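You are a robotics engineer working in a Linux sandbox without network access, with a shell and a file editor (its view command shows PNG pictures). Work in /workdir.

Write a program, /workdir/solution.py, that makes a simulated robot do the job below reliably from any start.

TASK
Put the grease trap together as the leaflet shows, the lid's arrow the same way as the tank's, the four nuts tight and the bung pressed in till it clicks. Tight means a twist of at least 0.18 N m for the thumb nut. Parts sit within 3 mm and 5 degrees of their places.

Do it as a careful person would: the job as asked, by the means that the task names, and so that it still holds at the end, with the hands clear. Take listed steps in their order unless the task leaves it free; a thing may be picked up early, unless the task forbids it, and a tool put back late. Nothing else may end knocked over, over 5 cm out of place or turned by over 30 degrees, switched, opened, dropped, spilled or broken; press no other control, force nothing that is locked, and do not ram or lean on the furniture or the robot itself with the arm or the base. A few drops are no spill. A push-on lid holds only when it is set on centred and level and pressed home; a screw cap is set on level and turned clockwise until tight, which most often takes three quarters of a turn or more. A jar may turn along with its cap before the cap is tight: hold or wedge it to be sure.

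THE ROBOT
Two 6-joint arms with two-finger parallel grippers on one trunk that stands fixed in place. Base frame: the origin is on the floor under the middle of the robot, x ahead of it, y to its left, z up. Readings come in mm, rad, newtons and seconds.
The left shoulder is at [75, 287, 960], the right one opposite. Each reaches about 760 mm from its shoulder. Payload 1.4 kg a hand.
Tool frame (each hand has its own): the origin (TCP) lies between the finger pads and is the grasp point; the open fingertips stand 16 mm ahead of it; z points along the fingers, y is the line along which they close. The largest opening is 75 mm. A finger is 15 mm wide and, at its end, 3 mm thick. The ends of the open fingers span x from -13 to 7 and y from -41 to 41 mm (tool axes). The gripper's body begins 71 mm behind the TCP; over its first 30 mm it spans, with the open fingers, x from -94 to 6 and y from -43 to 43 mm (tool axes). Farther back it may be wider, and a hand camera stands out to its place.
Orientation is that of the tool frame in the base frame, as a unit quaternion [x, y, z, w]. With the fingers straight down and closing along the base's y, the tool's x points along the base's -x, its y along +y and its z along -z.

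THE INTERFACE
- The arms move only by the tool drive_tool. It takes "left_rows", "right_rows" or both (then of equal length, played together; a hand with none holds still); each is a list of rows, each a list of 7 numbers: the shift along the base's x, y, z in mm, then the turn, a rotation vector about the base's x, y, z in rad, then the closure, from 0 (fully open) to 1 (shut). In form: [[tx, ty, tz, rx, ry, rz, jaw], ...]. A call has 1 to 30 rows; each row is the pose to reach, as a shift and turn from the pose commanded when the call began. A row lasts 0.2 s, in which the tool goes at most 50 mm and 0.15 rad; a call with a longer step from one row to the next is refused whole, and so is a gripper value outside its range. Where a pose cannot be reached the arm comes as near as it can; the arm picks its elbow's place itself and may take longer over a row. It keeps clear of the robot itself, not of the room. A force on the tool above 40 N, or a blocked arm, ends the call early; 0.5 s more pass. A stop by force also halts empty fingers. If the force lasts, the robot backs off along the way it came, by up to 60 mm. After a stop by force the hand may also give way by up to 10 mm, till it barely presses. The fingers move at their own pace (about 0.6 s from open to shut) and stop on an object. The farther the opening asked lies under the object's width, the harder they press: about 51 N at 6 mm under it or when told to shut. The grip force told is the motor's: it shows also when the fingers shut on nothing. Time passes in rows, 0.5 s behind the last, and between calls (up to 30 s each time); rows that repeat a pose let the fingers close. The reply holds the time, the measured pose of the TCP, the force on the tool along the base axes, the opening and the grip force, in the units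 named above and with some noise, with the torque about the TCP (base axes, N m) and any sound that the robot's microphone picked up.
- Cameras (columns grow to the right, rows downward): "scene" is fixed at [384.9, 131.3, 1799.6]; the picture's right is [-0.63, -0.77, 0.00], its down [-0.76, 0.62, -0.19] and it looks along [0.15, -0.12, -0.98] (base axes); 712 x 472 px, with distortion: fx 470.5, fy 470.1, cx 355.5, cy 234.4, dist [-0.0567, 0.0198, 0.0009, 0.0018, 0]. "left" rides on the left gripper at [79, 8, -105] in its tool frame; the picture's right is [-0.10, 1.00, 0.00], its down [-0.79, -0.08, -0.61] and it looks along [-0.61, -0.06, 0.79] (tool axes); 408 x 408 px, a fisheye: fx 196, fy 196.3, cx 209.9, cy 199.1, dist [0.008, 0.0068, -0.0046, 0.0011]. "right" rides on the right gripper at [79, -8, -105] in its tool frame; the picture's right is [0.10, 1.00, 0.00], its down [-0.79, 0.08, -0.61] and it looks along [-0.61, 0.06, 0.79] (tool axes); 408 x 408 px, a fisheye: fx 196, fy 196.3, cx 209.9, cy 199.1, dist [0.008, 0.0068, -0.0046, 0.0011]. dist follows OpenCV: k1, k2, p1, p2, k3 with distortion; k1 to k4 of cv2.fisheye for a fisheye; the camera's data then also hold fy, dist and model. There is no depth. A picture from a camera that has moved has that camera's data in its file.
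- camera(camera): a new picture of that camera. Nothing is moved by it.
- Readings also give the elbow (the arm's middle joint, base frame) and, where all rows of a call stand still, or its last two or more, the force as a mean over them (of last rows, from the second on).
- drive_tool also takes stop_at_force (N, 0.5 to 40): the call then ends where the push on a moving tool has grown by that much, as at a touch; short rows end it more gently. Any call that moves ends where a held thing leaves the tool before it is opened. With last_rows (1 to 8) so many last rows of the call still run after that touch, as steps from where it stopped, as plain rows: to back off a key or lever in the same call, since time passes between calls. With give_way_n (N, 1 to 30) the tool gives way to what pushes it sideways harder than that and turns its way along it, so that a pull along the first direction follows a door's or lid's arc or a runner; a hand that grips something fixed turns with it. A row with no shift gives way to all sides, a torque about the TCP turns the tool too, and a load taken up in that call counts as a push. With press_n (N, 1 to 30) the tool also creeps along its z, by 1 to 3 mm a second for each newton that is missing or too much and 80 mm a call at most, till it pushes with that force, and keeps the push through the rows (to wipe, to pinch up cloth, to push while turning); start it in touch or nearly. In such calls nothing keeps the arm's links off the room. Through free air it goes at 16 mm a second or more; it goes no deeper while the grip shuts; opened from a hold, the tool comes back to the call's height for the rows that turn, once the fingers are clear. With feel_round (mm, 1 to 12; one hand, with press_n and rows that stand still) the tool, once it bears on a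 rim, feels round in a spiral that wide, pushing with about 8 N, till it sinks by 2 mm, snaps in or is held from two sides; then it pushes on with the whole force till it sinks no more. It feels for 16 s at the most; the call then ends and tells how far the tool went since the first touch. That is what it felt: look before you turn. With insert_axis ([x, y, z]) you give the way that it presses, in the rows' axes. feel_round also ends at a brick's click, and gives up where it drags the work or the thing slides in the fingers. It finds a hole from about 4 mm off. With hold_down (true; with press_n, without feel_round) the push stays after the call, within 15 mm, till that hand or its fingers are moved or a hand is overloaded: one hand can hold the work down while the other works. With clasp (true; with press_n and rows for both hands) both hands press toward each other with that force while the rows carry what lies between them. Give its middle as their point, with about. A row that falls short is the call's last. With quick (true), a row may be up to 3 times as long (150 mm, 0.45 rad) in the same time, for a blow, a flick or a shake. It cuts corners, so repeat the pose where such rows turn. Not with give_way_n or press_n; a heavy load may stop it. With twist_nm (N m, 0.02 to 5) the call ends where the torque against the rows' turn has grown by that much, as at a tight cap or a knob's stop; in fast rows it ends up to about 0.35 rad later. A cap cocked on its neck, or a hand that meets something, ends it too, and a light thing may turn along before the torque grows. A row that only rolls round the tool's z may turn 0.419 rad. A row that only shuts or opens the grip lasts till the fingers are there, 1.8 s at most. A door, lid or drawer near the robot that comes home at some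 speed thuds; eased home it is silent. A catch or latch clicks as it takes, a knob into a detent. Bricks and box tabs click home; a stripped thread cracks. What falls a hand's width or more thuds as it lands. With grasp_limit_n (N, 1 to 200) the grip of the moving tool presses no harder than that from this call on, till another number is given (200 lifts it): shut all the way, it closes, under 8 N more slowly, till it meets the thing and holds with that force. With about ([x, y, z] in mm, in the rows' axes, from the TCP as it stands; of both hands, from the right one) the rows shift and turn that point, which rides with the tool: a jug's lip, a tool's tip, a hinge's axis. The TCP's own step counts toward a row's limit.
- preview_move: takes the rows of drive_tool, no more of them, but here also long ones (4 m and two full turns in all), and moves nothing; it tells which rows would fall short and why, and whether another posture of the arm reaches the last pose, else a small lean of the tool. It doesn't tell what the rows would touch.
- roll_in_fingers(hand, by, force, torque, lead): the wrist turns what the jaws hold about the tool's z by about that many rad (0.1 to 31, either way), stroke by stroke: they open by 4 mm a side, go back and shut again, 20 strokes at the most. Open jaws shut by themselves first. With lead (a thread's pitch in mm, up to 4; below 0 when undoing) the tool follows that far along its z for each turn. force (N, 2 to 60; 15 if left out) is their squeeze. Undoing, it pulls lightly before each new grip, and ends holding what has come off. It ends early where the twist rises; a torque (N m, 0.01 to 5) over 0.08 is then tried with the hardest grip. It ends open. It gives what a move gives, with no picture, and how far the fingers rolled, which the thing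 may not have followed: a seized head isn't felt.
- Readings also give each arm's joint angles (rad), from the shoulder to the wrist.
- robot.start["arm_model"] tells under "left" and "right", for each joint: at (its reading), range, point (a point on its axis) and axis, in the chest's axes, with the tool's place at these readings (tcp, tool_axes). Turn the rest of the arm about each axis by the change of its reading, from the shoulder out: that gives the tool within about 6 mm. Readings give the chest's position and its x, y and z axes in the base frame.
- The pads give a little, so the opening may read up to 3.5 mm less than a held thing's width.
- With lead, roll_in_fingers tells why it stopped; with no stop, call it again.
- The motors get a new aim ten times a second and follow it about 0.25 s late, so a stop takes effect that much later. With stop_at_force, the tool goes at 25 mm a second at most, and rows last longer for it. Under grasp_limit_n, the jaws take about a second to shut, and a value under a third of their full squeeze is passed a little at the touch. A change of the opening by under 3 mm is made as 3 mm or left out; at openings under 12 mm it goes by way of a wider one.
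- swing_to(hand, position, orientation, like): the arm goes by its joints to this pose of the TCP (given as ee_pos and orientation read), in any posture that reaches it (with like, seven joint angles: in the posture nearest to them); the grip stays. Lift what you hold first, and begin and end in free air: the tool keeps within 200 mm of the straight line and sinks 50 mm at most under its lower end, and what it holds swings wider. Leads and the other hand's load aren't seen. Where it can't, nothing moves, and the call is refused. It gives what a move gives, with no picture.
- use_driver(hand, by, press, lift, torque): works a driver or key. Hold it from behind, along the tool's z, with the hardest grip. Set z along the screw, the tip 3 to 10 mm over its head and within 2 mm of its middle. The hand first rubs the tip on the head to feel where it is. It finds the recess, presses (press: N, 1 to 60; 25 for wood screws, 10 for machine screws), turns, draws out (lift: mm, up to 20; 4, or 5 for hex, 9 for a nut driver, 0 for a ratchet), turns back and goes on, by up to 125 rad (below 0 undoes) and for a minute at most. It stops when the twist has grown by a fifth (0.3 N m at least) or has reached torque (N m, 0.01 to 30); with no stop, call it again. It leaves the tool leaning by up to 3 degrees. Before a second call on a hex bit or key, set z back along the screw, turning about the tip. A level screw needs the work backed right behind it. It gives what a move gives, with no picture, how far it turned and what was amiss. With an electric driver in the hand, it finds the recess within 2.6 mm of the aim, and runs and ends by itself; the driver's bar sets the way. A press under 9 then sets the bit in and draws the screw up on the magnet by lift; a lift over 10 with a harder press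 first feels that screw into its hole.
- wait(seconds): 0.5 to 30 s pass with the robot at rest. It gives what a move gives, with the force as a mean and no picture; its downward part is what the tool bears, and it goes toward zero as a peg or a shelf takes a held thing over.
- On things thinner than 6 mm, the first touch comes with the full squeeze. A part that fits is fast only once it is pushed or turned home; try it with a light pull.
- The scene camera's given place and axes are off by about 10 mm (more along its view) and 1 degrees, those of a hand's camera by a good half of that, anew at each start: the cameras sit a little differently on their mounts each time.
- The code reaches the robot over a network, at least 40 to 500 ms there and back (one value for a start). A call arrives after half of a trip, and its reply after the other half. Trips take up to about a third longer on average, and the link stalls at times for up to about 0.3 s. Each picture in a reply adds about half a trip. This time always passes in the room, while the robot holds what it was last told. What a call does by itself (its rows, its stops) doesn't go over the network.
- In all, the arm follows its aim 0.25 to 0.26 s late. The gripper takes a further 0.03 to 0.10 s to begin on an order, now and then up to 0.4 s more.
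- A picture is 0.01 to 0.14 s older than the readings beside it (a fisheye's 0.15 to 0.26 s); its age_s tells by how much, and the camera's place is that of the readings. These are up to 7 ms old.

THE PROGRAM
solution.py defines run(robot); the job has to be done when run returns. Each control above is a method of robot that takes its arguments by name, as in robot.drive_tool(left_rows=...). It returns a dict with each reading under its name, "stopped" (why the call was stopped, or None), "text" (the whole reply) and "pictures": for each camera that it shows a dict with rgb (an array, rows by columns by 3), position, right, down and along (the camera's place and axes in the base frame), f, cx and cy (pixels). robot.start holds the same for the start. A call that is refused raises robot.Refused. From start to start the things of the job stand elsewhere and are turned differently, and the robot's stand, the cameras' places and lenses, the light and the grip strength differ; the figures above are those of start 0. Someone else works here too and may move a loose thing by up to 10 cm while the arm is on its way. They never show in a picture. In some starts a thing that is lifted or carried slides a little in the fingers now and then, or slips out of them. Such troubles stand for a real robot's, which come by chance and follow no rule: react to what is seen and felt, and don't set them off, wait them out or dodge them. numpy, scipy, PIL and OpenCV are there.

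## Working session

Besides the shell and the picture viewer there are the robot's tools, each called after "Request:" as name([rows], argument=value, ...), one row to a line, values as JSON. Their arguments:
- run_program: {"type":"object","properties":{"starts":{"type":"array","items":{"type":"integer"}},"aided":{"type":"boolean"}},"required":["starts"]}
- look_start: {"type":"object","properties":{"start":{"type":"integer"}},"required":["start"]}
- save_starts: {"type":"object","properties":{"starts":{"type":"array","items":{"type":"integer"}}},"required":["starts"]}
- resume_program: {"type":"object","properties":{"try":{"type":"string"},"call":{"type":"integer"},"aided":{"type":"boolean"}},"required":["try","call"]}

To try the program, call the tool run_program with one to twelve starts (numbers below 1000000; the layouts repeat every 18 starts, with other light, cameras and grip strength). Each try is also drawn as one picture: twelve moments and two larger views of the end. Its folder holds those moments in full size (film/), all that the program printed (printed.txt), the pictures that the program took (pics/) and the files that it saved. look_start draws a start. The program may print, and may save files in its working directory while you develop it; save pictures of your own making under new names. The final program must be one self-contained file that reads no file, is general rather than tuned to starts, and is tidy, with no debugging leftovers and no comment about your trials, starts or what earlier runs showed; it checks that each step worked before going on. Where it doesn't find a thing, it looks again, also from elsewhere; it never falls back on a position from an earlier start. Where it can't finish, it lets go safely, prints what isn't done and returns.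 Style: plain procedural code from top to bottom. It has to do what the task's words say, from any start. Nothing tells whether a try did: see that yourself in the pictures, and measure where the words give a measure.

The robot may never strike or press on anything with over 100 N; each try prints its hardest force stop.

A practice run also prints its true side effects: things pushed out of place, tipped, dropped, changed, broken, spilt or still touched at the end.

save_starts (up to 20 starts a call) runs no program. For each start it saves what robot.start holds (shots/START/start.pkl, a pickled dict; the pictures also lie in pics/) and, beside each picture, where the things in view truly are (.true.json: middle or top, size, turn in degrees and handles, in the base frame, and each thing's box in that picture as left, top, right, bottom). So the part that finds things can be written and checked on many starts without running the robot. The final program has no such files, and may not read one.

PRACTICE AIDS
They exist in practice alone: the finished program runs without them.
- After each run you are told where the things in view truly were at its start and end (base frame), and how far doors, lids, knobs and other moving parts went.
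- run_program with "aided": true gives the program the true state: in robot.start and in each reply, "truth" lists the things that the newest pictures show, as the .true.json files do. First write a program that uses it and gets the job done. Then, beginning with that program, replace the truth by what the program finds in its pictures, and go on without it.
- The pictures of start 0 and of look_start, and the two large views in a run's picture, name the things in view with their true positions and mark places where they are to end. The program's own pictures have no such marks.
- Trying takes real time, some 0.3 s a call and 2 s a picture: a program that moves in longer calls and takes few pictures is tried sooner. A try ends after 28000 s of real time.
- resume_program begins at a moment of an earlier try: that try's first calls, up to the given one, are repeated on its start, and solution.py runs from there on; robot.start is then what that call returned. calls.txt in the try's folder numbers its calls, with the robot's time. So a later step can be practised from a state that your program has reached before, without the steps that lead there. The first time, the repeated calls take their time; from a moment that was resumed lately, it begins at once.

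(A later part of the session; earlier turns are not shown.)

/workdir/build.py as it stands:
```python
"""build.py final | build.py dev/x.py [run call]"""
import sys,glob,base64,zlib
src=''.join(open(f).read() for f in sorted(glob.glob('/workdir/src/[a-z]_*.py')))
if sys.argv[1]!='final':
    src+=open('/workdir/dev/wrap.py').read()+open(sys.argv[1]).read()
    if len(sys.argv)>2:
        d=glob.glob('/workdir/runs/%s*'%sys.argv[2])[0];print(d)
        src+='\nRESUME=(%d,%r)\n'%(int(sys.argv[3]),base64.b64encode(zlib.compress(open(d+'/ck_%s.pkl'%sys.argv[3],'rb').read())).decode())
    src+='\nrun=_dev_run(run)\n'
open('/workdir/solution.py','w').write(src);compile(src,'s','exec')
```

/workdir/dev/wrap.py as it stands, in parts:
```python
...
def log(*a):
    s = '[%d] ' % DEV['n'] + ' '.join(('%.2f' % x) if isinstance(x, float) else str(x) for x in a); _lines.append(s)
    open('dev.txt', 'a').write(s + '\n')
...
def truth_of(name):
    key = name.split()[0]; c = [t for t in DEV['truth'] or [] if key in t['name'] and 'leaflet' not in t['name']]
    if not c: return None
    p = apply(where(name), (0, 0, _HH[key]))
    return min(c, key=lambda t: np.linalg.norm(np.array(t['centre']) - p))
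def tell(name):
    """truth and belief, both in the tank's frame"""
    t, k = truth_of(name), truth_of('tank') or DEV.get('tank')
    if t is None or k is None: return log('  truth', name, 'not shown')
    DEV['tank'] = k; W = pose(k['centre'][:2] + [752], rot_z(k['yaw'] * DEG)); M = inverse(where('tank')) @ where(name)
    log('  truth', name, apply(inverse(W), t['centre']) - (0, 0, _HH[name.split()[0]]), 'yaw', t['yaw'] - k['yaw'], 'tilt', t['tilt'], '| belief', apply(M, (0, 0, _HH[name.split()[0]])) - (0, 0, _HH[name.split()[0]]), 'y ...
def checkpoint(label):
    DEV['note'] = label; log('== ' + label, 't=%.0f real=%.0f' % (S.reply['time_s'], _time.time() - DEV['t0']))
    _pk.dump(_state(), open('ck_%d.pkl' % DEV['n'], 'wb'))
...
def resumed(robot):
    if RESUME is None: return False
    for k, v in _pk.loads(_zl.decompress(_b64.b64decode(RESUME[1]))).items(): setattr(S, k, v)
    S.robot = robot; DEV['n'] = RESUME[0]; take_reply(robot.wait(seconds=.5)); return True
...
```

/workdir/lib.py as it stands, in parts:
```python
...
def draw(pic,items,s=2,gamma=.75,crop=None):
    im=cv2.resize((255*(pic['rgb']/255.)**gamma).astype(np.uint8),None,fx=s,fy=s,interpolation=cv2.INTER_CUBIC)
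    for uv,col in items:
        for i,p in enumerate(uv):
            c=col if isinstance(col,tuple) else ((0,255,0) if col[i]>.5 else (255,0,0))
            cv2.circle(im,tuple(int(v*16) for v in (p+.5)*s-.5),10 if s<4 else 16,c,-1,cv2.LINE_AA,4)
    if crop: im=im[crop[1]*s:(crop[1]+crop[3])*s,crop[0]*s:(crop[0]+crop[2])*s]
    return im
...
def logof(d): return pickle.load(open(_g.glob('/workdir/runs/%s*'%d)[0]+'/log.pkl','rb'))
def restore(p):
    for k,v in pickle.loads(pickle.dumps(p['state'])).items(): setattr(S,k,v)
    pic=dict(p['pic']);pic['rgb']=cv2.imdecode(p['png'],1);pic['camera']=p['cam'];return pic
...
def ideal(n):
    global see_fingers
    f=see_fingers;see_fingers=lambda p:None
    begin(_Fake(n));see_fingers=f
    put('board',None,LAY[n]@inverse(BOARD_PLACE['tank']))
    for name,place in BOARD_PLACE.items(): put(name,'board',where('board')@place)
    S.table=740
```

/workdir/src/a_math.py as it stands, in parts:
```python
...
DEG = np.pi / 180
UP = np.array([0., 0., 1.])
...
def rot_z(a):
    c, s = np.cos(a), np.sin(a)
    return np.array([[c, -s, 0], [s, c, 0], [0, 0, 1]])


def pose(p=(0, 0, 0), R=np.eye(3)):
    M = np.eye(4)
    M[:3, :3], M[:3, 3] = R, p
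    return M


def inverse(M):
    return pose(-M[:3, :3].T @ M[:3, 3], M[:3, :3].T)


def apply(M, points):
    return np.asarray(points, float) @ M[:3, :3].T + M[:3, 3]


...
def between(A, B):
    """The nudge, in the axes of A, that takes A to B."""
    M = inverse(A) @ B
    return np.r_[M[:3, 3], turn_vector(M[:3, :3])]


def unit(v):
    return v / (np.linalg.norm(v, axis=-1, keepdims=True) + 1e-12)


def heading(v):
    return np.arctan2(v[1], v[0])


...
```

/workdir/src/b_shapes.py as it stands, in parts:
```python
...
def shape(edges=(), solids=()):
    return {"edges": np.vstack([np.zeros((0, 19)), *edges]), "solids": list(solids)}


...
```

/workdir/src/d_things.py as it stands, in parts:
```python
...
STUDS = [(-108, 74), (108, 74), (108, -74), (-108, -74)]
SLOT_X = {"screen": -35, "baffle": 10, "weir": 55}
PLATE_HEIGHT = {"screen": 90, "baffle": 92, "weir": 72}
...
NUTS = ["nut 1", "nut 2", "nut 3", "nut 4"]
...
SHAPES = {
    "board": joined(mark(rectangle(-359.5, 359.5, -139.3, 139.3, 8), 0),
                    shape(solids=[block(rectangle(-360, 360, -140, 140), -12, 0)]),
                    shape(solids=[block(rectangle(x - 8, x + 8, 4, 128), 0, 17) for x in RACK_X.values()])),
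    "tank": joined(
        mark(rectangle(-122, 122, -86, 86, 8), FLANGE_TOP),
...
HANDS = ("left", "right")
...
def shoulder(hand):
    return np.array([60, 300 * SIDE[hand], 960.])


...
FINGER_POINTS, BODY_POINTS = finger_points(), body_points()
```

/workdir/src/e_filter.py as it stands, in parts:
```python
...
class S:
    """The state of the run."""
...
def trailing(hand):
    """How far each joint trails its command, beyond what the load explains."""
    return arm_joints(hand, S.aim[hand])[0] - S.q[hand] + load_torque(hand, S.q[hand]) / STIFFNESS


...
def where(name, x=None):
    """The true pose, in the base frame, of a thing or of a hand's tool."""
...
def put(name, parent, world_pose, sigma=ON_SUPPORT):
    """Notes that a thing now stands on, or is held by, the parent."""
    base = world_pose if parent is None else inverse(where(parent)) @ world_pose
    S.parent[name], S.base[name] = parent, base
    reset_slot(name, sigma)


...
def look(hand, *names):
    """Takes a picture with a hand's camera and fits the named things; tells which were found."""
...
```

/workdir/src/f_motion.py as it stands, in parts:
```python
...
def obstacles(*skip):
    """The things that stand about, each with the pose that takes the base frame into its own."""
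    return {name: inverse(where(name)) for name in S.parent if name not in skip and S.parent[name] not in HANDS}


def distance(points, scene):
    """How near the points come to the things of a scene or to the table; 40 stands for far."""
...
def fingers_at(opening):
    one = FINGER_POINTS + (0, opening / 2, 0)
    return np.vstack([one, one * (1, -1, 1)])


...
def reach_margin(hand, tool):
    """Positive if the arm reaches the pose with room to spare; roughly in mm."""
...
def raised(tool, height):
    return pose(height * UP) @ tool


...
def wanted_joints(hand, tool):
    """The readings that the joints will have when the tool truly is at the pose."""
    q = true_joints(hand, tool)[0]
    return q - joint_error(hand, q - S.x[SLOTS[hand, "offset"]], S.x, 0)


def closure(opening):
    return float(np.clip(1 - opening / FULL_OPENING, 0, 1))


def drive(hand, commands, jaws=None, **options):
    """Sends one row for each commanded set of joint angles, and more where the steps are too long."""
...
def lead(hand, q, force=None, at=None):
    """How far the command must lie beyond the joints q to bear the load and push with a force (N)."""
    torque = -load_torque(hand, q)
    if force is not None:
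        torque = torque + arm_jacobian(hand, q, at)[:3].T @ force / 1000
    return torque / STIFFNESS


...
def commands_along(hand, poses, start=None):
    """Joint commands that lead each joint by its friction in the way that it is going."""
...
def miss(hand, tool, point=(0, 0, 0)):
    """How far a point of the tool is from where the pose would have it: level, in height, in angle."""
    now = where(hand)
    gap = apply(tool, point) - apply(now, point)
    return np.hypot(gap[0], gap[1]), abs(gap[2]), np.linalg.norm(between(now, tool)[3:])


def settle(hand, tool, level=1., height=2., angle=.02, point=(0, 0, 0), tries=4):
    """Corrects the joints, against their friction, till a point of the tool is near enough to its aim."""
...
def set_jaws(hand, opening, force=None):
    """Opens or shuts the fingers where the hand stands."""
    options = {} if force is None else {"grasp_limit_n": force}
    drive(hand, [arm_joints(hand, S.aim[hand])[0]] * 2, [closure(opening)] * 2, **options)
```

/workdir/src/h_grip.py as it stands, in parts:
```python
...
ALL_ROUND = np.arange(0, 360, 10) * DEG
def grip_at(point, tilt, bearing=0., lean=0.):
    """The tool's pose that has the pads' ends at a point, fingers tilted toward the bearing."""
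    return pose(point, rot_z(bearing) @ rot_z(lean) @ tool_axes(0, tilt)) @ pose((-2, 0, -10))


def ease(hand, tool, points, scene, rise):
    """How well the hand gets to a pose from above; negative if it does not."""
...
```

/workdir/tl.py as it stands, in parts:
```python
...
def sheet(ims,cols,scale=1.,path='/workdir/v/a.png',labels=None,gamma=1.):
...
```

View /workdir/runs/014_start1/film.png

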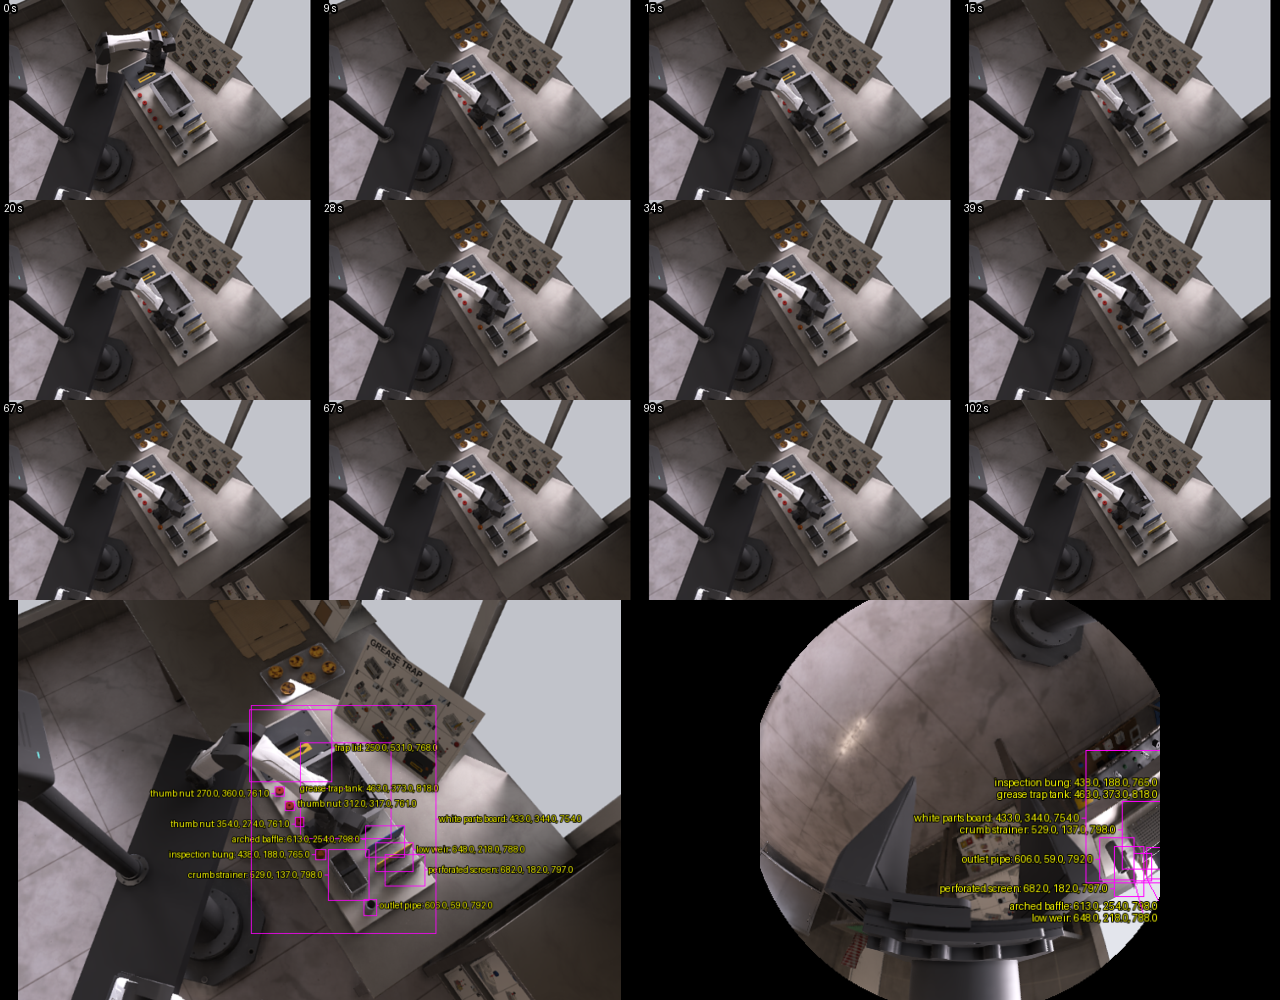

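```bash
cd /workdir && cat > show.py <<'E'
"""show.py run n1 n2 ... [crop=x,y,w,h] [s=2] [raw=1]"""
from lib import *
import sys
L=logof(sys.argv[1]);ns=[int(a) for a in sys.argv[2:] if '=' not in a];o=dict(a.split('=') for a in sys.argv[2:] if '=' in a)
crop=eval(o['crop']) if 'crop' in o else None;s=int(o.get('s',1 if crop is None else 3));ims=[];lab=[]
for p in L['pics']:
    if p['n'] in ns or not ns:
        pic=restore(p);ims.append(draw(pic,[] if 'raw' in o else [(f['uv'],f['matches']) for f in p['fits'] if 'uv' in f],s,crop=crop));lab.append(p['n'])
sheet(ims,int(o.get('cols',min(len(ims),max(1,1700//ims[0].shape[1])))),labels=lab)
E
python3 show.py 014 12 14 25 31 35 37 s=1 raw=1 cols=3
```

```text
(no output)
```

View /workdir/v/a.png

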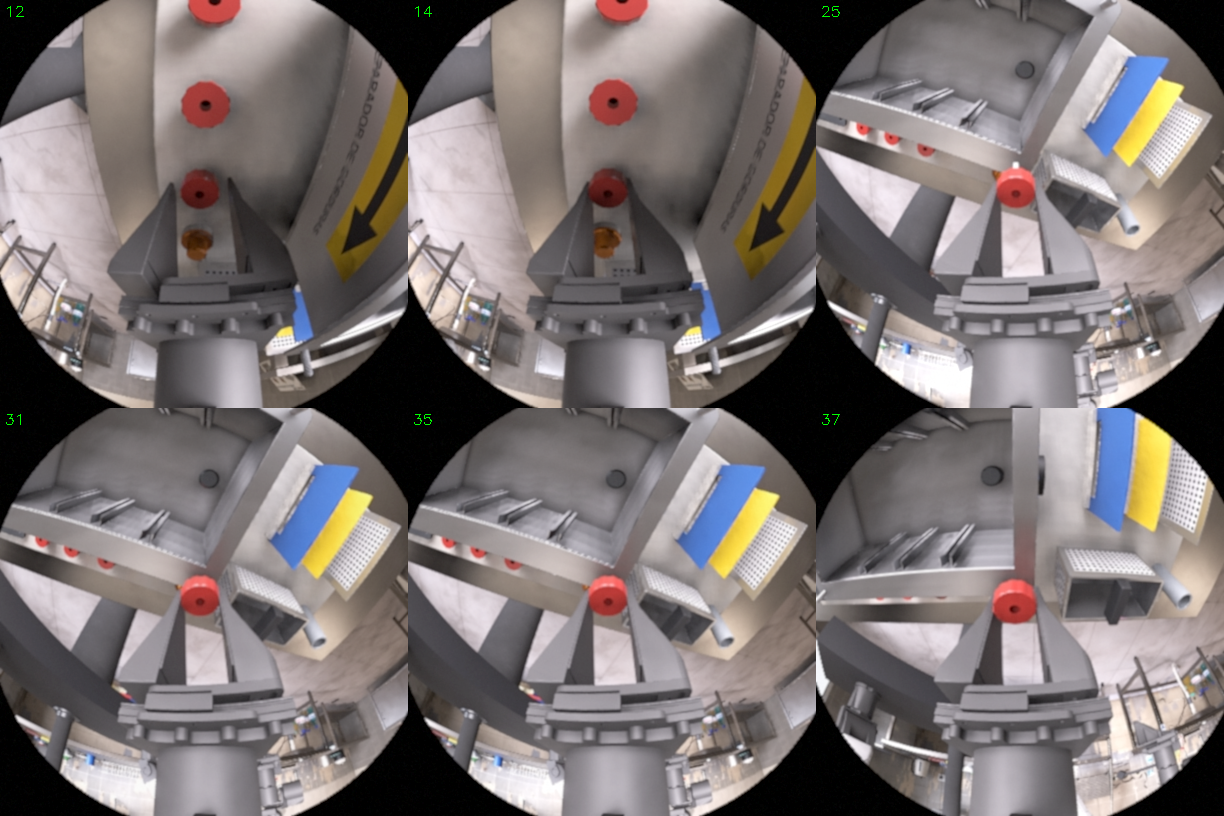

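```bash
cd /workdir && cat > dev/common.py <<'E'
def rd(hand): 
    r=S.reply;return 'F',np.array(r[hand+'_contact_force']),'T',np.array(r[hand+'_wrist_torque'])*100,'open',r[hand+'_opening'],'grip',r[hand+'_finger_force'],'lag',trailing(hand)*1e3
def rel(name,to='tank'):
    M=inverse(where(to))@where(name);return M[:3,3],'tilt',np.arctan2(M[:2,2],M[2,2])/DEG
E
cat dev/common.py >> dev/wrap.py
cat > dev/n2.py <<'E'
def run(robot):
    name='nut 4';resumed(robot);hand='left'
    z=125
    put(name,'tank',where('tank')@pose((108,-74,z)),(.2,.2,1,.002,.002,.002))
    b0=heading(where(name)[:3,3]-shoulder(hand))-heading(where('tank')[:3,0])
    G=lambda b,dz=0:where('tank')@pose((108,-74,z+dz))@grip_at((0,0,11),0,b0+b)
    b=heading(-(inverse(where('tank'))@where(hand))[:3,0])-b0;log('b',b)
    for i in range(9):
        poses=[G(x) for x in np.linspace(b,-1.7,int((b+1.7)/.12)+2)[1:]]
        drive(hand,[q+lead(hand,q,-UP*2) for q in commands_along(hand,poses)]);look(hand,'tank');tell(name);log('turned',*rd(hand),np.array(miss(hand,G(-1.7))))
        t=truth_of(name);z=t['centre'][2]-9-752
        drive(hand,[wanted_joints(hand,G(-1.7))]*2,[S.jaw[hand],closure(44)]);set_jaws(hand,44);b=1.7
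        drive(hand,commands_along(hand,[G(x) for x in np.linspace(-1.7,1.7,28)[1:]]));look(hand,'tank');log('back',np.array(miss(hand,G(b))));tell(name)
        settle(hand,G(b),1.5,2,.03);set_jaws(hand,0,15);log('shut',*rd(hand))
        checkpoint('s%d'%i)
E
python3 build.py dev/n2.py 014 35
```

```text
/workdir/runs/014_start1
```

Request:
resume_program(try="014_start1", call=35, aided=true)

```text
start 1: the program ran to its end; ended at 232 s after 91 calls; force stops 0; side effects: gt nut is still touched; picture: runs/015_start1/film.png
truly, at the start (base frame, mm): grease trap tank middle [463.0, 373.0, 818.0], turned -46.0 degrees; perforated screen middle [682.0, 182.0, 797.0], turned -46.0 degrees; arched baffle middle [613.0, 254.0, 798.0], turned -46.0 degrees; low weir middle [648.0, 218.0, 788.0], turned -46.0 degrees; crumb strainer middle [529.0, 137.0, 798.0], turned 44.0 degrees; outlet pipe middle [606.0, 59.0, 792.0], turned -46.0 degrees; trap lid middle [250.0, 531.0, 768.0], turned 44.0 degrees; thumb nut middle [270.0, 360.0, 761.0], turned -46.0 degrees; thumb nut middle [312.0, 317.0, 761.0], turned -46.0 degrees; thumb nut middle [354.0, 274.0, 761.0], turned -46.0 degrees; thumb nut middle [396.0, 231.0, 761.0], turned -46.0 degrees; inspection bung middle [438.0, 188.0, 765.0], turned -46.0 degrees; white parts board middle [433.0, 344.0, 754.0], turned -46.0 degrees; grease trap leaflet middle [604.0, 667.0, 873.0], turned -30.0 degrees; tart middle [200.0, 741.0, 754.0], turned -168.0 degrees
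truly, at the end (base frame, mm): grease trap tank middle [463.0, 373.0, 818.0], turned -46.0 degrees; perforated screen middle [682.0, 182.0, 797.0], turned -46.0 degrees; arched baffle middle [613.0, 254.0, 798.0], turned -46.0 degrees; low weir middle [647.0, 218.0, 788.0], turned -46.0 degrees; crumb strainer middle [529.0, 137.0, 798.0], turned 44.0 degrees; outlet pipe middle [606.0, 59.0, 792.0], turned -46.0 degrees; trap lid middle [250.0, 531.0, 768.0], turned 44.0 degrees; thumb nut middle [270.0, 360.0, 761.0], turned -46.0 degrees; thumb nut middle [312.0, 317.0, 761.0], turned -46.0 degrees; thumb nut middle [354.0, 274.0, 761.0], turned -46.0 degrees; thumb nut middle [485.0, 244.0, 882.0], turned 134.0 degrees; inspection bung middle [438.0, 188.0, 765.0], turned -46.0 degrees; white parts board middle [433.0, 344.0, 754.0], turned -46.0 degrees; grease trap leaflet middle [604.0, 667.0, 873.0], turned -30.0 degrees
```

```bash
cd /workdir && cat runs/015*/dev.txt | cut -c1-200
```

```text
[36] b -1.72
[38]   see left tank True 273 0.87 [ 0.2 -0.2  0.1  0.  -0.  -0. ]
[38]   truth nut 4 [108.1 -73.8 125. ] yaw -71.00 tilt 0 | belief [108. -74. 125.] yaw -0.0 tilt 0.0
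[38] turned F [-0.7  1.6  4. ] T [-14.   5.   1.] open 26.50 grip 35.10 lag [ 7.7 28.7 -0.1  5.1  6.7 11.8] [0.9 2.9 0. ]
[43]   see left tank True 151 0.72 [-0.5  2.2  2.3  0.6  1.  -0.1]
[43]   see left left True 91 0.81 [-0. -0.  0.  0. -0. -0.]
[43] back [1.8 2.3 0. ]
[43]   truth nut 4 [108.1 -73.8 125. ] yaw -71.00 tilt 0 | belief [108. -74. 125.] yaw 0.0 tilt 0.0
[46] shut F [-3.6  0.   0.1] T [-10.  -8.   3.] open 27.20 grip 13.70 lag [ 4.7 10.5 -1.9  2.3  4.1 -0.1]
[46] == s0 t=60 real=33
[49]   see left tank True 271 0.86 [ 0.6 -0.1 -0.6 -0.  -0.1 -0. ]
[49]   truth nut 4 [108.1 -73.8 124. ] yaw 96.00 tilt 0 | belief [108. -74. 125.] yaw -0.0 tilt 0.0
[49] turned F [-1.8  1.   2.1] T [-4.  2.  7.] open 27.20 grip 13.50 lag [ 5.1 -0.8 13.3  3.6  2.7 -4.8] [1.1 0.1 0. ]
[54]   see left tank True 157 0.70 [-1.4  0.8  0.8  0.2  0.4 -0. ]
[54]   see left left True 91 0.81 [-0.  -0.   0.   0.  -0.  -0.1]
[54] back [1.3 2.2 0. ]
[54]   truth nut 4 [108.1 -73.8 124. ] yaw 96.00 tilt 0 | belief [108. -74. 125.] yaw -0.0 tilt 0.0
[58] shut F [-1.7  0.3  0.1] T [-4. 10.  1.] open 27.00 grip 13.30 lag [ 3.7  6.9 -5.4 -9.5  5.1  5.4]
[58] == s1 t=83 real=50
[61]   see left tank True 270 0.86 [ 1.6  0.1 -0.2  0.  -0.2 -0.1]
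[61]   truth nut 4 [108.1 -73.8 124. ] yaw -101.00 tilt 0 | belief [108. -74. 125.] yaw -0.0 tilt 0.0
[61] turned F [ 3.9 -0.3  3.1] T [-8.  1.  5.] open 26.70 grip 12.90 lag [  0.9  -6.7  19.2   2.8  -0.1 -12. ] [2.3 1.5 0. ]
[66]   see left tank True 162 0.74 [-0.3  0.7  0.5  0.2  0.2 -0. ]
[66] back [0.9 2.  0. ]
[66]   truth nut 4 [108.1 -73.8 124. ] yaw -101.00 tilt 0 | belief [108. -74. 125.] yaw 0.0 tilt 0.0
[68] shut F [0.3 0.  0.3] T [-3. -5.  2.] open 27.20 grip 13.90 lag [ -3.1 -17.7  -4.4 -12.9   5.7  -2.8]
[68] == s2 t=104 real=66
[71]   see left tank True 273 0.87 [ 0.9  0.2 -0.4  0.  -0.1 -0.1]
[71]   truth nut 4 [108.1 -73.8 123. ] yaw 67.00 tilt 0 | belief [108. -74. 125.] yaw 0.0 tilt 0.0
[71] turned F [ 3.7 -0.8  2.4] T [-5. -7. 10.] open 27.20 grip 13.60 lag [ 2.4 -6.  24.7 -7.5 -4.1 -7.7] [1.2 0.7 0. ]
[76]   see left tank True 159 0.72 [-0.5  0.9  0.7  0.2  0.2 -0. ]
[76] back [0.7 1.9 0. ]
[76]   truth nut 4 [108.1 -73.8 123. ] yaw 67.00 tilt 0 | belief [108. -74. 125.] yaw 0.0 tilt 0.0
[77] shut F [ 2.6 -1.  -0.7] T [ 0.  7. -3.] open 27.20 grip 14.20 lag [ -4.7 -13.1   2.1   2.1  -3.1   0.9]
[77] == s3 t=125 real=80
[80]   see left tank True 272 0.87 [ 0.7  0.2 -0.1  0.1 -0.1 -0.1]
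[80]   truth nut 4 [108.1 -73.8 123. ] yaw -129.00 tilt 0 | belief [108. -74. 125.] yaw -0.0 tilt 0.0
[80] turned F [ 4.8 -1.8  3.4] T [-2.  9.  8.] open 27.00 grip 13.30 lag [ 3.3 -4.   8.2 12.1 -6.5 -6.2] [0.8 2.6 0. ]
[85]   see left tank True 158 0.68 [ 0.2  0.2  0.3  0.1  0.  -0. ]
[85] back [1.4 2.9 0. ]
[85]   truth nut 4 [108.1 -73.8 123. ] yaw -129.00 tilt 0 | belief [108. -74. 125.] yaw -0.0 tilt 0.0
[87] shut F [ 2.  -0.7  0.4] T [-4. -2.  0.] open 27.20 grip 13.20 lag [ -6.4 -17.2 -11.2   6.8   4.   -5.3]
[87] == s4 t=146 real=96
[90]   see left tank True 271 0.87 [ 0.6  0.2 -0.2  0.  -0.1 -0. ]
[90]   truth nut 4 [108.1 -73.8 122. ] yaw 39.00 tilt 0 | belief [108. -74. 125.] yaw 0.0 tilt 0.0
[90] turned F [ 6.1 -0.4  3.1] T [-3.  9.  8.] open 27.00 grip 12.50 lag [ 3.1 -3.  17.7 -0.  -7.1 -7. ] [0.8 0.3 0. ]
[95]   see left tank True 157 0.72 [ 0.4  0.4  0.3  0.1  0.  -0.1]
[95] back [1.  2.5 0. ]
[95]   truth nut 4 [108.1 -73.8 122. ] yaw 39.00 tilt 0 | belief [108. -74. 125.] yaw -0.0 tilt 0.0
[97] shut F [ 0.8 -0.7  0.2] T [ 2. -3.  3.] open 27.00 grip 13.40 lag [ -4.5 -15.2  -5.2  -0.6  -4.3  -6.8]
[97] == s5 t=168 real=111
[100]   see left tank True 274 0.87 [ 0.7  0.5 -0.2  0.1 -0.1 -0. ]
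[100]   truth nut 4 [108.1 -73.8 122. ] yaw 204.00 tilt 0 | belief [108. -74. 125.] yaw 0.0 tilt 0.0
[100] turned F [ 5.5 -0.6  3.5] T [0. 1. 6.] open 27.00 grip 13.40 lag [  3.3  -2.8  23.   -6.1  -8.4 -10.1] [0.8 1.7 0. ]
[105]   see left tank True 156 0.74 [ 0.2  0.9  0.4  0.2  0.  -0.1]
[105] back [0.8 2.2 0. ]
[105]   truth nut 4 [108.1 -73.8 122. ] yaw 204.00 tilt 0 | belief [108. -74. 125.] yaw 0.0 tilt 0.0
[107] shut F [ 1.8 -0.8 -0.9] T [-1.  1.  1.] open 26.90 grip 13.60 lag [ -5.1 -16.3  -6.    0.2   5.1  -5.8]
[107] == s6 t=190 real=125
[110]   see left tank True 274 0.87 [ 0.1 -0.1 -0.2  0.  -0.1  0.1]
[110]   truth nut 4 [108.1 -73.8 121. ] yaw 14.00 tilt 0 | belief [108. -74. 125.] yaw -0.0 tilt 0.0
[110] turned F [ 6.8 -2.5  3.7] T [ 7. 29.  4.] open 26.70 grip 12.30 lag [  5.   -4.   21.6  -4.2  -3.6 -12.6] [1.  0.6 0. ]
[115]   see left tank True 156 0.70 [-0.3  0.3  0.4  0.1  0.1  0. ]
[115] back [0.8 1.9 0. ]
[115]   truth nut 4 [108.1 -73.8 121. ] yaw 14.00 tilt 0 | belief [108. -74. 125.] yaw 0.0 tilt 0.0
[116] shut F [ 2.2 -0.6  0.4] T [6. 1. 0.] open 27.40 grip 9.30 lag [ -4.  -13.5   3.   -0.2  -4.6  -1.1]
[116] == s7 t=210 real=140
[119]   see left tank True 273 0.87 [ 0.2  0.2  0.1  0.1 -0.   0. ]
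[119]   truth nut 4 [108.1 -73.8 121. ] yaw 180.00 tilt 0 | belief [108. -74. 125.] yaw 0.0 tilt 0.0
[119] turned F [ 6.9 -2.1  1.7] T [ 5. 12. 11.] open 27.60 grip 9.70 lag [  3.8  -7.7  14.7   5.7 -10.5  -9.1] [0.9 2.5 0. ]
[124]   see left tank True 152 0.70 [-0.2  0.1  0.2  0.   0.1 -0. ]
[124] back [1.3 2.6 0. ]
[124]   truth nut 4 [108.1 -73.8 121. ] yaw 180.00 tilt 0 | belief [108. -74. 125.] yaw -0.0 tilt 0.0
[126] shut F [ 2.3 -0.2  0.7] T [0. 7. 1.] open 26.50 grip 13.90 lag [ -4.6 -13.5  -3.1 -16.    2.2   4.8]
[126] == s8 t=232 real=156
[126] end real=156
```

```bash
cd /workdir && cat > s15.py <<'E'
from lib import *
import time,sys
def report(name,styles,turns,goal,opening,rise,release=None):
    t=time.time()
    scene,start=obstacles(name),where(name);best=[]
    points=np.vstack([fingers_at(opening),BODY_POINTS]);p2=np.vstack([fingers_at(release or opening),BODY_POINTS])
    for hand in HANDS:
        for style,cost,lab in styles:
            grips=[pose(R=rot_z(turn))@style for turn in turns]
            ends=[max(((ease(hand,M@g,pp,scene,up),i) for i,g in enumerate(grips))) for M,up,pp in((start,20,points),(where('tank')@goal,rise,p2))]
            sc=[e[0] for e in ends];best.append((min(sc)+.1*max(sc)-cost,hand,lab,[grips[e[1]] for e in ends]))
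    b=max(best,key=lambda b:b[0]);h=b[1]
    Ts=[start@b[3][0],where('tank')@goal@b[3][1]]
    print('  %-9s %-5s %-16s score %5.1f reach %4.0f %4.0f %4.0f room %4.1f %4.1f  %.1fs'%(name,h,b[2],b[0],reach_margin(h,Ts[0]),reach_margin(h,Ts[1]),reach_margin(h,raised(Ts[1],rise)),distance(apply(Ts[0],points),scene),distance(apply(Ts[1],p2),scene),time.time()-t))
    put(name,'tank',where('tank')@goal)
for n in (0,6,11,1,2,14,3):
    ideal(n);print('start',n)
    for p in SLOT_X:
        H=PLATE_HEIGHT[p]
        report(p,[(grip_at((0,y,H-14),t*DEG,90*DEG),t*.05+abs(y)*.05,(t,y)) for t in range(10,66,5) for y in (0,-15,-30,-45)],(0,np.pi),pose((SLOT_X[p],0,17)),24,105,14)
    report('strainer',[(grip_at((0,0,86),t*DEG),t*.05,(t,)) for t in range(0,56,5)],(0,np.pi),pose((-73,0,17),rot_z(90*DEG)),66,105,55)
    report('pipe',[(grip_at((0,0,z),t*DEG),t*.05+(z-68)*.3,(t,z)) for t in range(0,56,5) for z in (68,72)],ALL_ROUND,pose((84,0,17)),44,105,34)
    report('lid',[(grip_at((x,0,16),t*DEG),t*.05+abs(x)*.1,(t,x)) for t in range(0,66,5) for x in (0,-12,-24)],(0,np.pi),pose((0,0,114)),34,30)
    for k,(u,v) in enumerate(STUDS): put(NUTS[k],'tank',where('tank')@pose((u,v,120)))
    report('bung',[(grip_at((0,0,19),t*DEG),abs(t-10)*.1,(t,)) for t in range(0,56,5)],ALL_ROUND,pose((80,0,112)),36,20)
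E
python3 s15.py
```

```text
start 0
  screen    right (40, -15)        score  21.6 reach  135   64   27 room 17.3 12.7  0.2s
  baffle    right (40, 0)          score  22.8 reach  119   77   38 room  7.8 20.5  0.3s
  weir      right (30, 0)          score  23.7 reach   84   62   26 room 12.8 16.1  0.3s
  strainer  right (45,)            score  -7.2 reach   39   45    9 room 20.2 -0.4  0.1s
  pipe      right (50, 72)         score   1.6 reach   81   71   36 room 40.0  2.3  1.8s
  lid       left  (65, 0)          score -67.8 reach   91   -3  -10 room -14.3  3.2  0.2s
  bung      right (25,)            score  10.1 reach  161   37   30 room  7.7  3.3  1.2s
start 6
  screen    right (45, -15)        score  20.2 reach  150   56   21 room  6.5  9.9  0.2s
  baffle    right (40, -15)        score  21.7 reach  119   64   27 room  7.8 13.5  0.3s
  weir      right (30, -15)        score  18.2 reach   88   54   18 room 12.8 11.8  0.3s
  strainer  right (55,)            score  -9.8 reach   35   51   20 room 11.8 -0.8  0.1s
  pipe      right (50, 72)         score   1.5 reach   84   44   11 room 40.0  2.3  1.7s
  lid       right (65, -24)        score -141.4 reach  -38   30   23 room -14.3 13.6  0.1s
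  bung      right (25,)            score  10.1 reach  182   19   12 room  7.7  3.3  1.1s
start 11
  screen    right (30, 0)          score  23.6 reach  168   74   32 room 26.4 29.1  0.3s
  baffle    right (25, 0)          score  24.1 reach  139   83   39 room 27.8 22.0  0.4s
  weir      right (15, 0)          score  24.6 reach  107   75   34 room 33.8 16.8  0.3s
  strainer  right (30,)            score  -3.6 reach   85   45    3 room 40.0  0.3  0.1s
  pipe      right (15, 68)         score  22.8 reach  143   74   27 room 40.0  7.8  2.6s
  lid       left  (25, 0)          score  22.8 reach  127   37   25 room  8.3 13.3  0.3s
  bung      right (0,)             score  16.7 reach  174   31   19 room 13.0  5.0  1.9s
start 1
  screen    left  (60, -15)        score -11.9 reach    1   76  127 room -0.3  1.3  0.2s
  baffle    left  (35, -15)        score  21.9 reach   33  181  128 room 20.4 16.4  0.2s
  weir      left  (35, -30)        score  -8.0 reach    1  164  119 room  5.7  0.6  0.2s
  strainer  left  (15,)            score   0.8 reach   29  138   72 room 34.9  0.9  0.1s
  pipe      left  (35, 68)         score  21.9 reach   26  114   71 room 40.0 10.4  1.6s
  lid       left  (0, 0)           score  24.9 reach  172   53   30 room 10.0 15.0  0.2s
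  bung      left  (0,)             score  16.4 reach   84   30   18 room 13.0  5.0  1.3s
start 2
  screen    left  (65, -45)        score -117.5 reach   -9   64  113 room  4.7 -1.1  0.2s
  baffle    left  (40, -15)        score  19.4 reach   26  183  132 room  7.8 13.5  0.2s
  weir      left  (45, -45)        score -13.6 reach    5  164  138 room  5.8 -0.5  0.2s
  strainer  left  (20,)            score   0.3 reach   29  152   90 room 27.0  0.9  0.1s
  pipe      left  (50, 72)         score   3.9 reach   64  171  160 room 40.0  2.3  1.4s
  lid       left  (0, 0)           score  25.0 reach  176   44   23 room 10.0 15.0  0.2s
  bung      left  (0,)             score  16.1 reach   63   30   19 room 13.0  5.0  1.3s
start 14
  screen    left  (65, -45)        score -134.0 reach  -25   77  112 room  4.7 -1.1  0.2s
  baffle    left  (40, -30)        score  11.7 reach   20  181  130 room  9.3  5.1  0.2s
  weir      left  (55, -45)        score -16.2 reach    9  127  127 room  5.7 -1.2  0.2s
  strainer  left  (20,)            score  -0.8 reach   17  150   88 room 27.0  0.9  0.1s
  pipe      left  (50, 72)         score   3.8 reach   51  178  153 room 40.0  2.3  1.3s
  lid       left  (5, 0)           score  24.6 reach  160   51   39 room  9.6 14.6  0.2s
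  bung      left  (0,)             score  15.9 reach   50   24   19 room 13.0  5.0  1.3s
start 3
  screen    left  (55, -15)        score -10.9 reach   -3  101  151 room -0.6  5.4  0.2s
  baffle    left  (35, -15)        score  22.0 reach   32  172  121 room 20.4 16.4  0.3s
  weir      left  (35, -30)        score  -6.5 reach    2  159  115 room  5.7  0.6  0.2s
  strainer  left  (15,)            score   0.9 reach   29  119   67 room 34.9  0.9  0.1s
  pipe      left  (35, 68)         score  21.7 reach   30   97   56 room 40.0 10.4  1.5s
  lid       left  (5, 0)           score  24.3 reach  163   52   36 room  9.6 14.6  0.2s
  bung      left  (0,)             score  16.1 reach   84   29   18 room 13.0  5.0  1.3s
```

```bash
cd /workdir && python3 - <<'E'
from lib import *
L=logof('013_start0');ims=[]
for p in L['pics'][22:]:
    pic=restore(p);f=[f for f in p['fits'] if f['name']=='tank'][0]
    c=inverse(f['pose'])[:3,3];print(p['n'],c.round())
E
```

```text
119 [190. -98. 312.]
125 [150. -69. 296.]
131 [121. -49. 232.]
137 [132. -44. 237.]
143 [140. -49. 240.]
146 [129. -51. 243.]
152 [  42. -150.  296.]
158 [  40. -147.  313.]
160 [ 157. -123.  277.]
166 [ 156. -125.  279.]
169 [ 213. -129.  305.]
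174 [ 207. -131.  289.]
180 [  67. -177.  280.]
184 [  58. -188.  271.]
186 [131. -88. 272.]
192 [123. -92. 278.]
198 [ 100. -138.  311.]
204 [  96. -133.  318.]
210 [177. -88. 294.]
216 [185. -86. 290.]
220 [ 163. -109.  290.]
223 [ 152. -118.  290.]
```

```bash
cd /workdir && cat > s16.py <<'E'
exec(open('s15.py').read().split('for n in (0,6')[0])
def swung(W,d,e,c=100):
    p=np.array([-108,-74,0.]);e=W[:3,:3]@unit(np.array(e,float))
    for i in range(int(d)):
        r=W[:3,:3]@p;t=np.cross(UP,r);A=np.eye(3)+np.outer(t,t)/c**2;f=np.linalg.solve(A,e)
        W=pose(W[:3,3]+f,rot_z(t@f/c**2)@W[:3,:3])
    return W
for n in (0,6,5):
  for d,e in((0,(0,-1,0)),(45,(.3,-1,0)),(60,(.3,-1,0)),(60,(0,-1,0)),(70,(.5,-1,0))):
    ideal(n);W0=where('tank');W=swung(W0,d,e);put('tank','board',W)
    print('start',n,d,e,between(W0,W)[[0,1,5]]*[1,1,57.3],'studs r',[round(min(np.hypot(*(apply(W,(u,v,0))-shoulder(h))[:2]) for h in HANDS)) for u,v in STUDS],'body-nut',min(distance(apply(where(k),SHAPES[k]['edges'][:,:3])+(0,0,1),{'tank':inverse(W)}) for k in NUTS).round())
    report('strainer',[(grip_at((0,0,86),t*DEG),t*.05,(t,)) for t in range(0,56,5)],(0,np.pi),pose((-73,0,17),rot_z(90*DEG)),66,105,55)
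    report('lid',[(grip_at((x,0,16),t*DEG),t*.05+abs(x)*.1,(t,x)) for t in range(0,66,5) for x in (0,-12,-24)],(0,np.pi),pose((0,0,114)),34,30)
E
python3 s16.py
```

```text
start 0 0 (0, -1, 0) [0. 0. 0.] studs r [646, 583, 441, 513] body-nut 19.0
  strainer  right (45,)            score  -7.2 reach   39   45    9 room 20.2 -0.4  0.1s
  lid       left  (65, 0)          score -67.8 reach   91   -3  -10 room -14.3  3.2  0.2s
start 0 45 (0.3, -1, 0) [ -3.78 -23.18  11.4 ] studs r [598, 585, 438, 482] body-nut 19.0
  strainer  right (35,)            score  -3.4 reach   63   46    6 room 34.2  0.3  0.1s
  lid       left  (55, -12)        score  20.2 reach  153   34   25 room  8.1 20.0  0.2s
start 0 60 (0.3, -1, 0) [ -5.46 -32.05  14.96] studs r [581, 584, 436, 472] body-nut 18.0
  strainer  right (30,)            score  -3.3 reach   73   37   -3 room 34.3  0.3  0.1s
  lid       left  (50, -12)        score  20.7 reach  168   35   26 room  8.0 24.8  0.2s
start 0 60 (0, -1, 0) [-18.59 -38.29  12.53] studs r [576, 577, 430, 461] body-nut 9.0
  strainer  right (35,)            score  -3.5 reach   63   50   10 room 34.2  0.3  0.1s
  lid       left  (50, 0)          score  21.7 reach  179   34   24 room  8.0 19.3  0.2s
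start 0 70 (0.5, -1, 0) [  2.47 -32.22  18.42] studs r [576, 588, 441, 476] body-nut 10.0
  strainer  right (30,)            score  -2.9 reach   73   48    7 room 34.3  0.3  0.1s
  lid       left  (50, 0)          score  22.0 reach  179   32   23 room  8.0 19.3  0.2s
start 6 0 (0, -1, 0) [0. 0. 0.] studs r [663, 600, 460, 525] body-nut 19.0
  strainer  right (55,)            score  -9.8 reach   35   51   20 room 11.8 -0.8  0.1s
  lid       left  (65, -12)        score -141.8 reach   95  -24  -31 room -14.3  9.3  0.1s
start 6 45 (0.3, -1, 0) [ -3.78 -23.18  11.4 ] studs r [614, 603, 457, 491] body-nut 19.0
  strainer  right (40,)            score  -6.2 reach   73   39    2 room 27.3 -0.3  0.1s
  lid       left  (55, -24)        score   8.9 reach  162   20   12 room  8.1 19.6  0.1s
start 6 60 (0.3, -1, 0) [ -5.46 -32.05  14.96] studs r [597, 602, 455, 481] body-nut 18.0
  strainer  right (40,)            score  -6.1 reach   73   51   13 room 27.3 -0.3  0.1s
  lid       left  (55, -12)        score  20.2 reach  168   34   26 room  8.1 20.0  0.1s
start 6 60 (0, -1, 0) [-18.59 -38.29  12.53] studs r [592, 596, 450, 470] body-nut 9.0
  strainer  right (40,)            score  -6.2 reach   73   42    4 room 27.3 -0.3  0.1s
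  lid       left  (55, -12)        score  20.0 reach  168   37   28 room  8.1 20.0  0.2s
start 6 70 (0.5, -1, 0) [  2.47 -32.22  18.42] studs r [591, 606, 458, 483] body-nut 10.0
  strainer  right (35,)            score  -3.3 reach   83   43    4 room 34.2  0.3  0.1s
  lid       left  (55, -12)        score  20.4 reach  168   41   33 room  8.1 20.0  0.1s
start 5 0 (0, -1, 0) [0. 0. 0.] studs r [622, 594, 452, 488] body-nut 19.0
  strainer  right (45,)            score  -7.3 reach   46   33   -2 room 20.2 -0.4  0.1s
  lid       left  (55, -24)        score  -8.5 reach  118    4   -5 room  8.1 19.6  0.2s
start 5 45 (0.3, -1, 0) [ -3.78 -23.18  11.4 ] studs r [573, 596, 449, 458] body-nut 19.0
  strainer  right (35,)            score  -5.5 reach   69   34   -5 room 34.2  0.3  0.1s
  lid       left  (50, 0)          score  21.7 reach  156   36   27 room  8.0 19.3  0.2s
start 5 60 (0.3, -1, 0) [ -5.46 -32.05  14.96] studs r [556, 595, 447, 448] body-nut 18.0
  strainer  right (35,)            score  -3.3 reach   69   46    6 room 34.2  0.3  0.1s
  lid       left  (45, 0)          score  22.3 reach  173   36   26 room  7.9 25.1  0.2s
start 5 60 (0, -1, 0) [-18.59 -38.29  12.53] studs r [551, 588, 441, 436] body-nut 9.0
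  strainer  right (35,)            score  -3.5 reach   69   37   -2 room 34.2  0.3  0.1s
  lid       left  (45, 0)          score  22.2 reach  173   42   32 room  7.9 25.1  0.2s
start 5 70 (0.5, -1, 0) [  2.47 -32.22  18.42] studs r [551, 599, 451, 452] body-nut 10.0
  strainer  right (35,)            score  -3.2 reach   69   57   17 room 34.2  0.3  0.1s
  lid       left  (45, 0)          score  22.3 reach  173   38   29 room  7.9 25.1  0.2s
```

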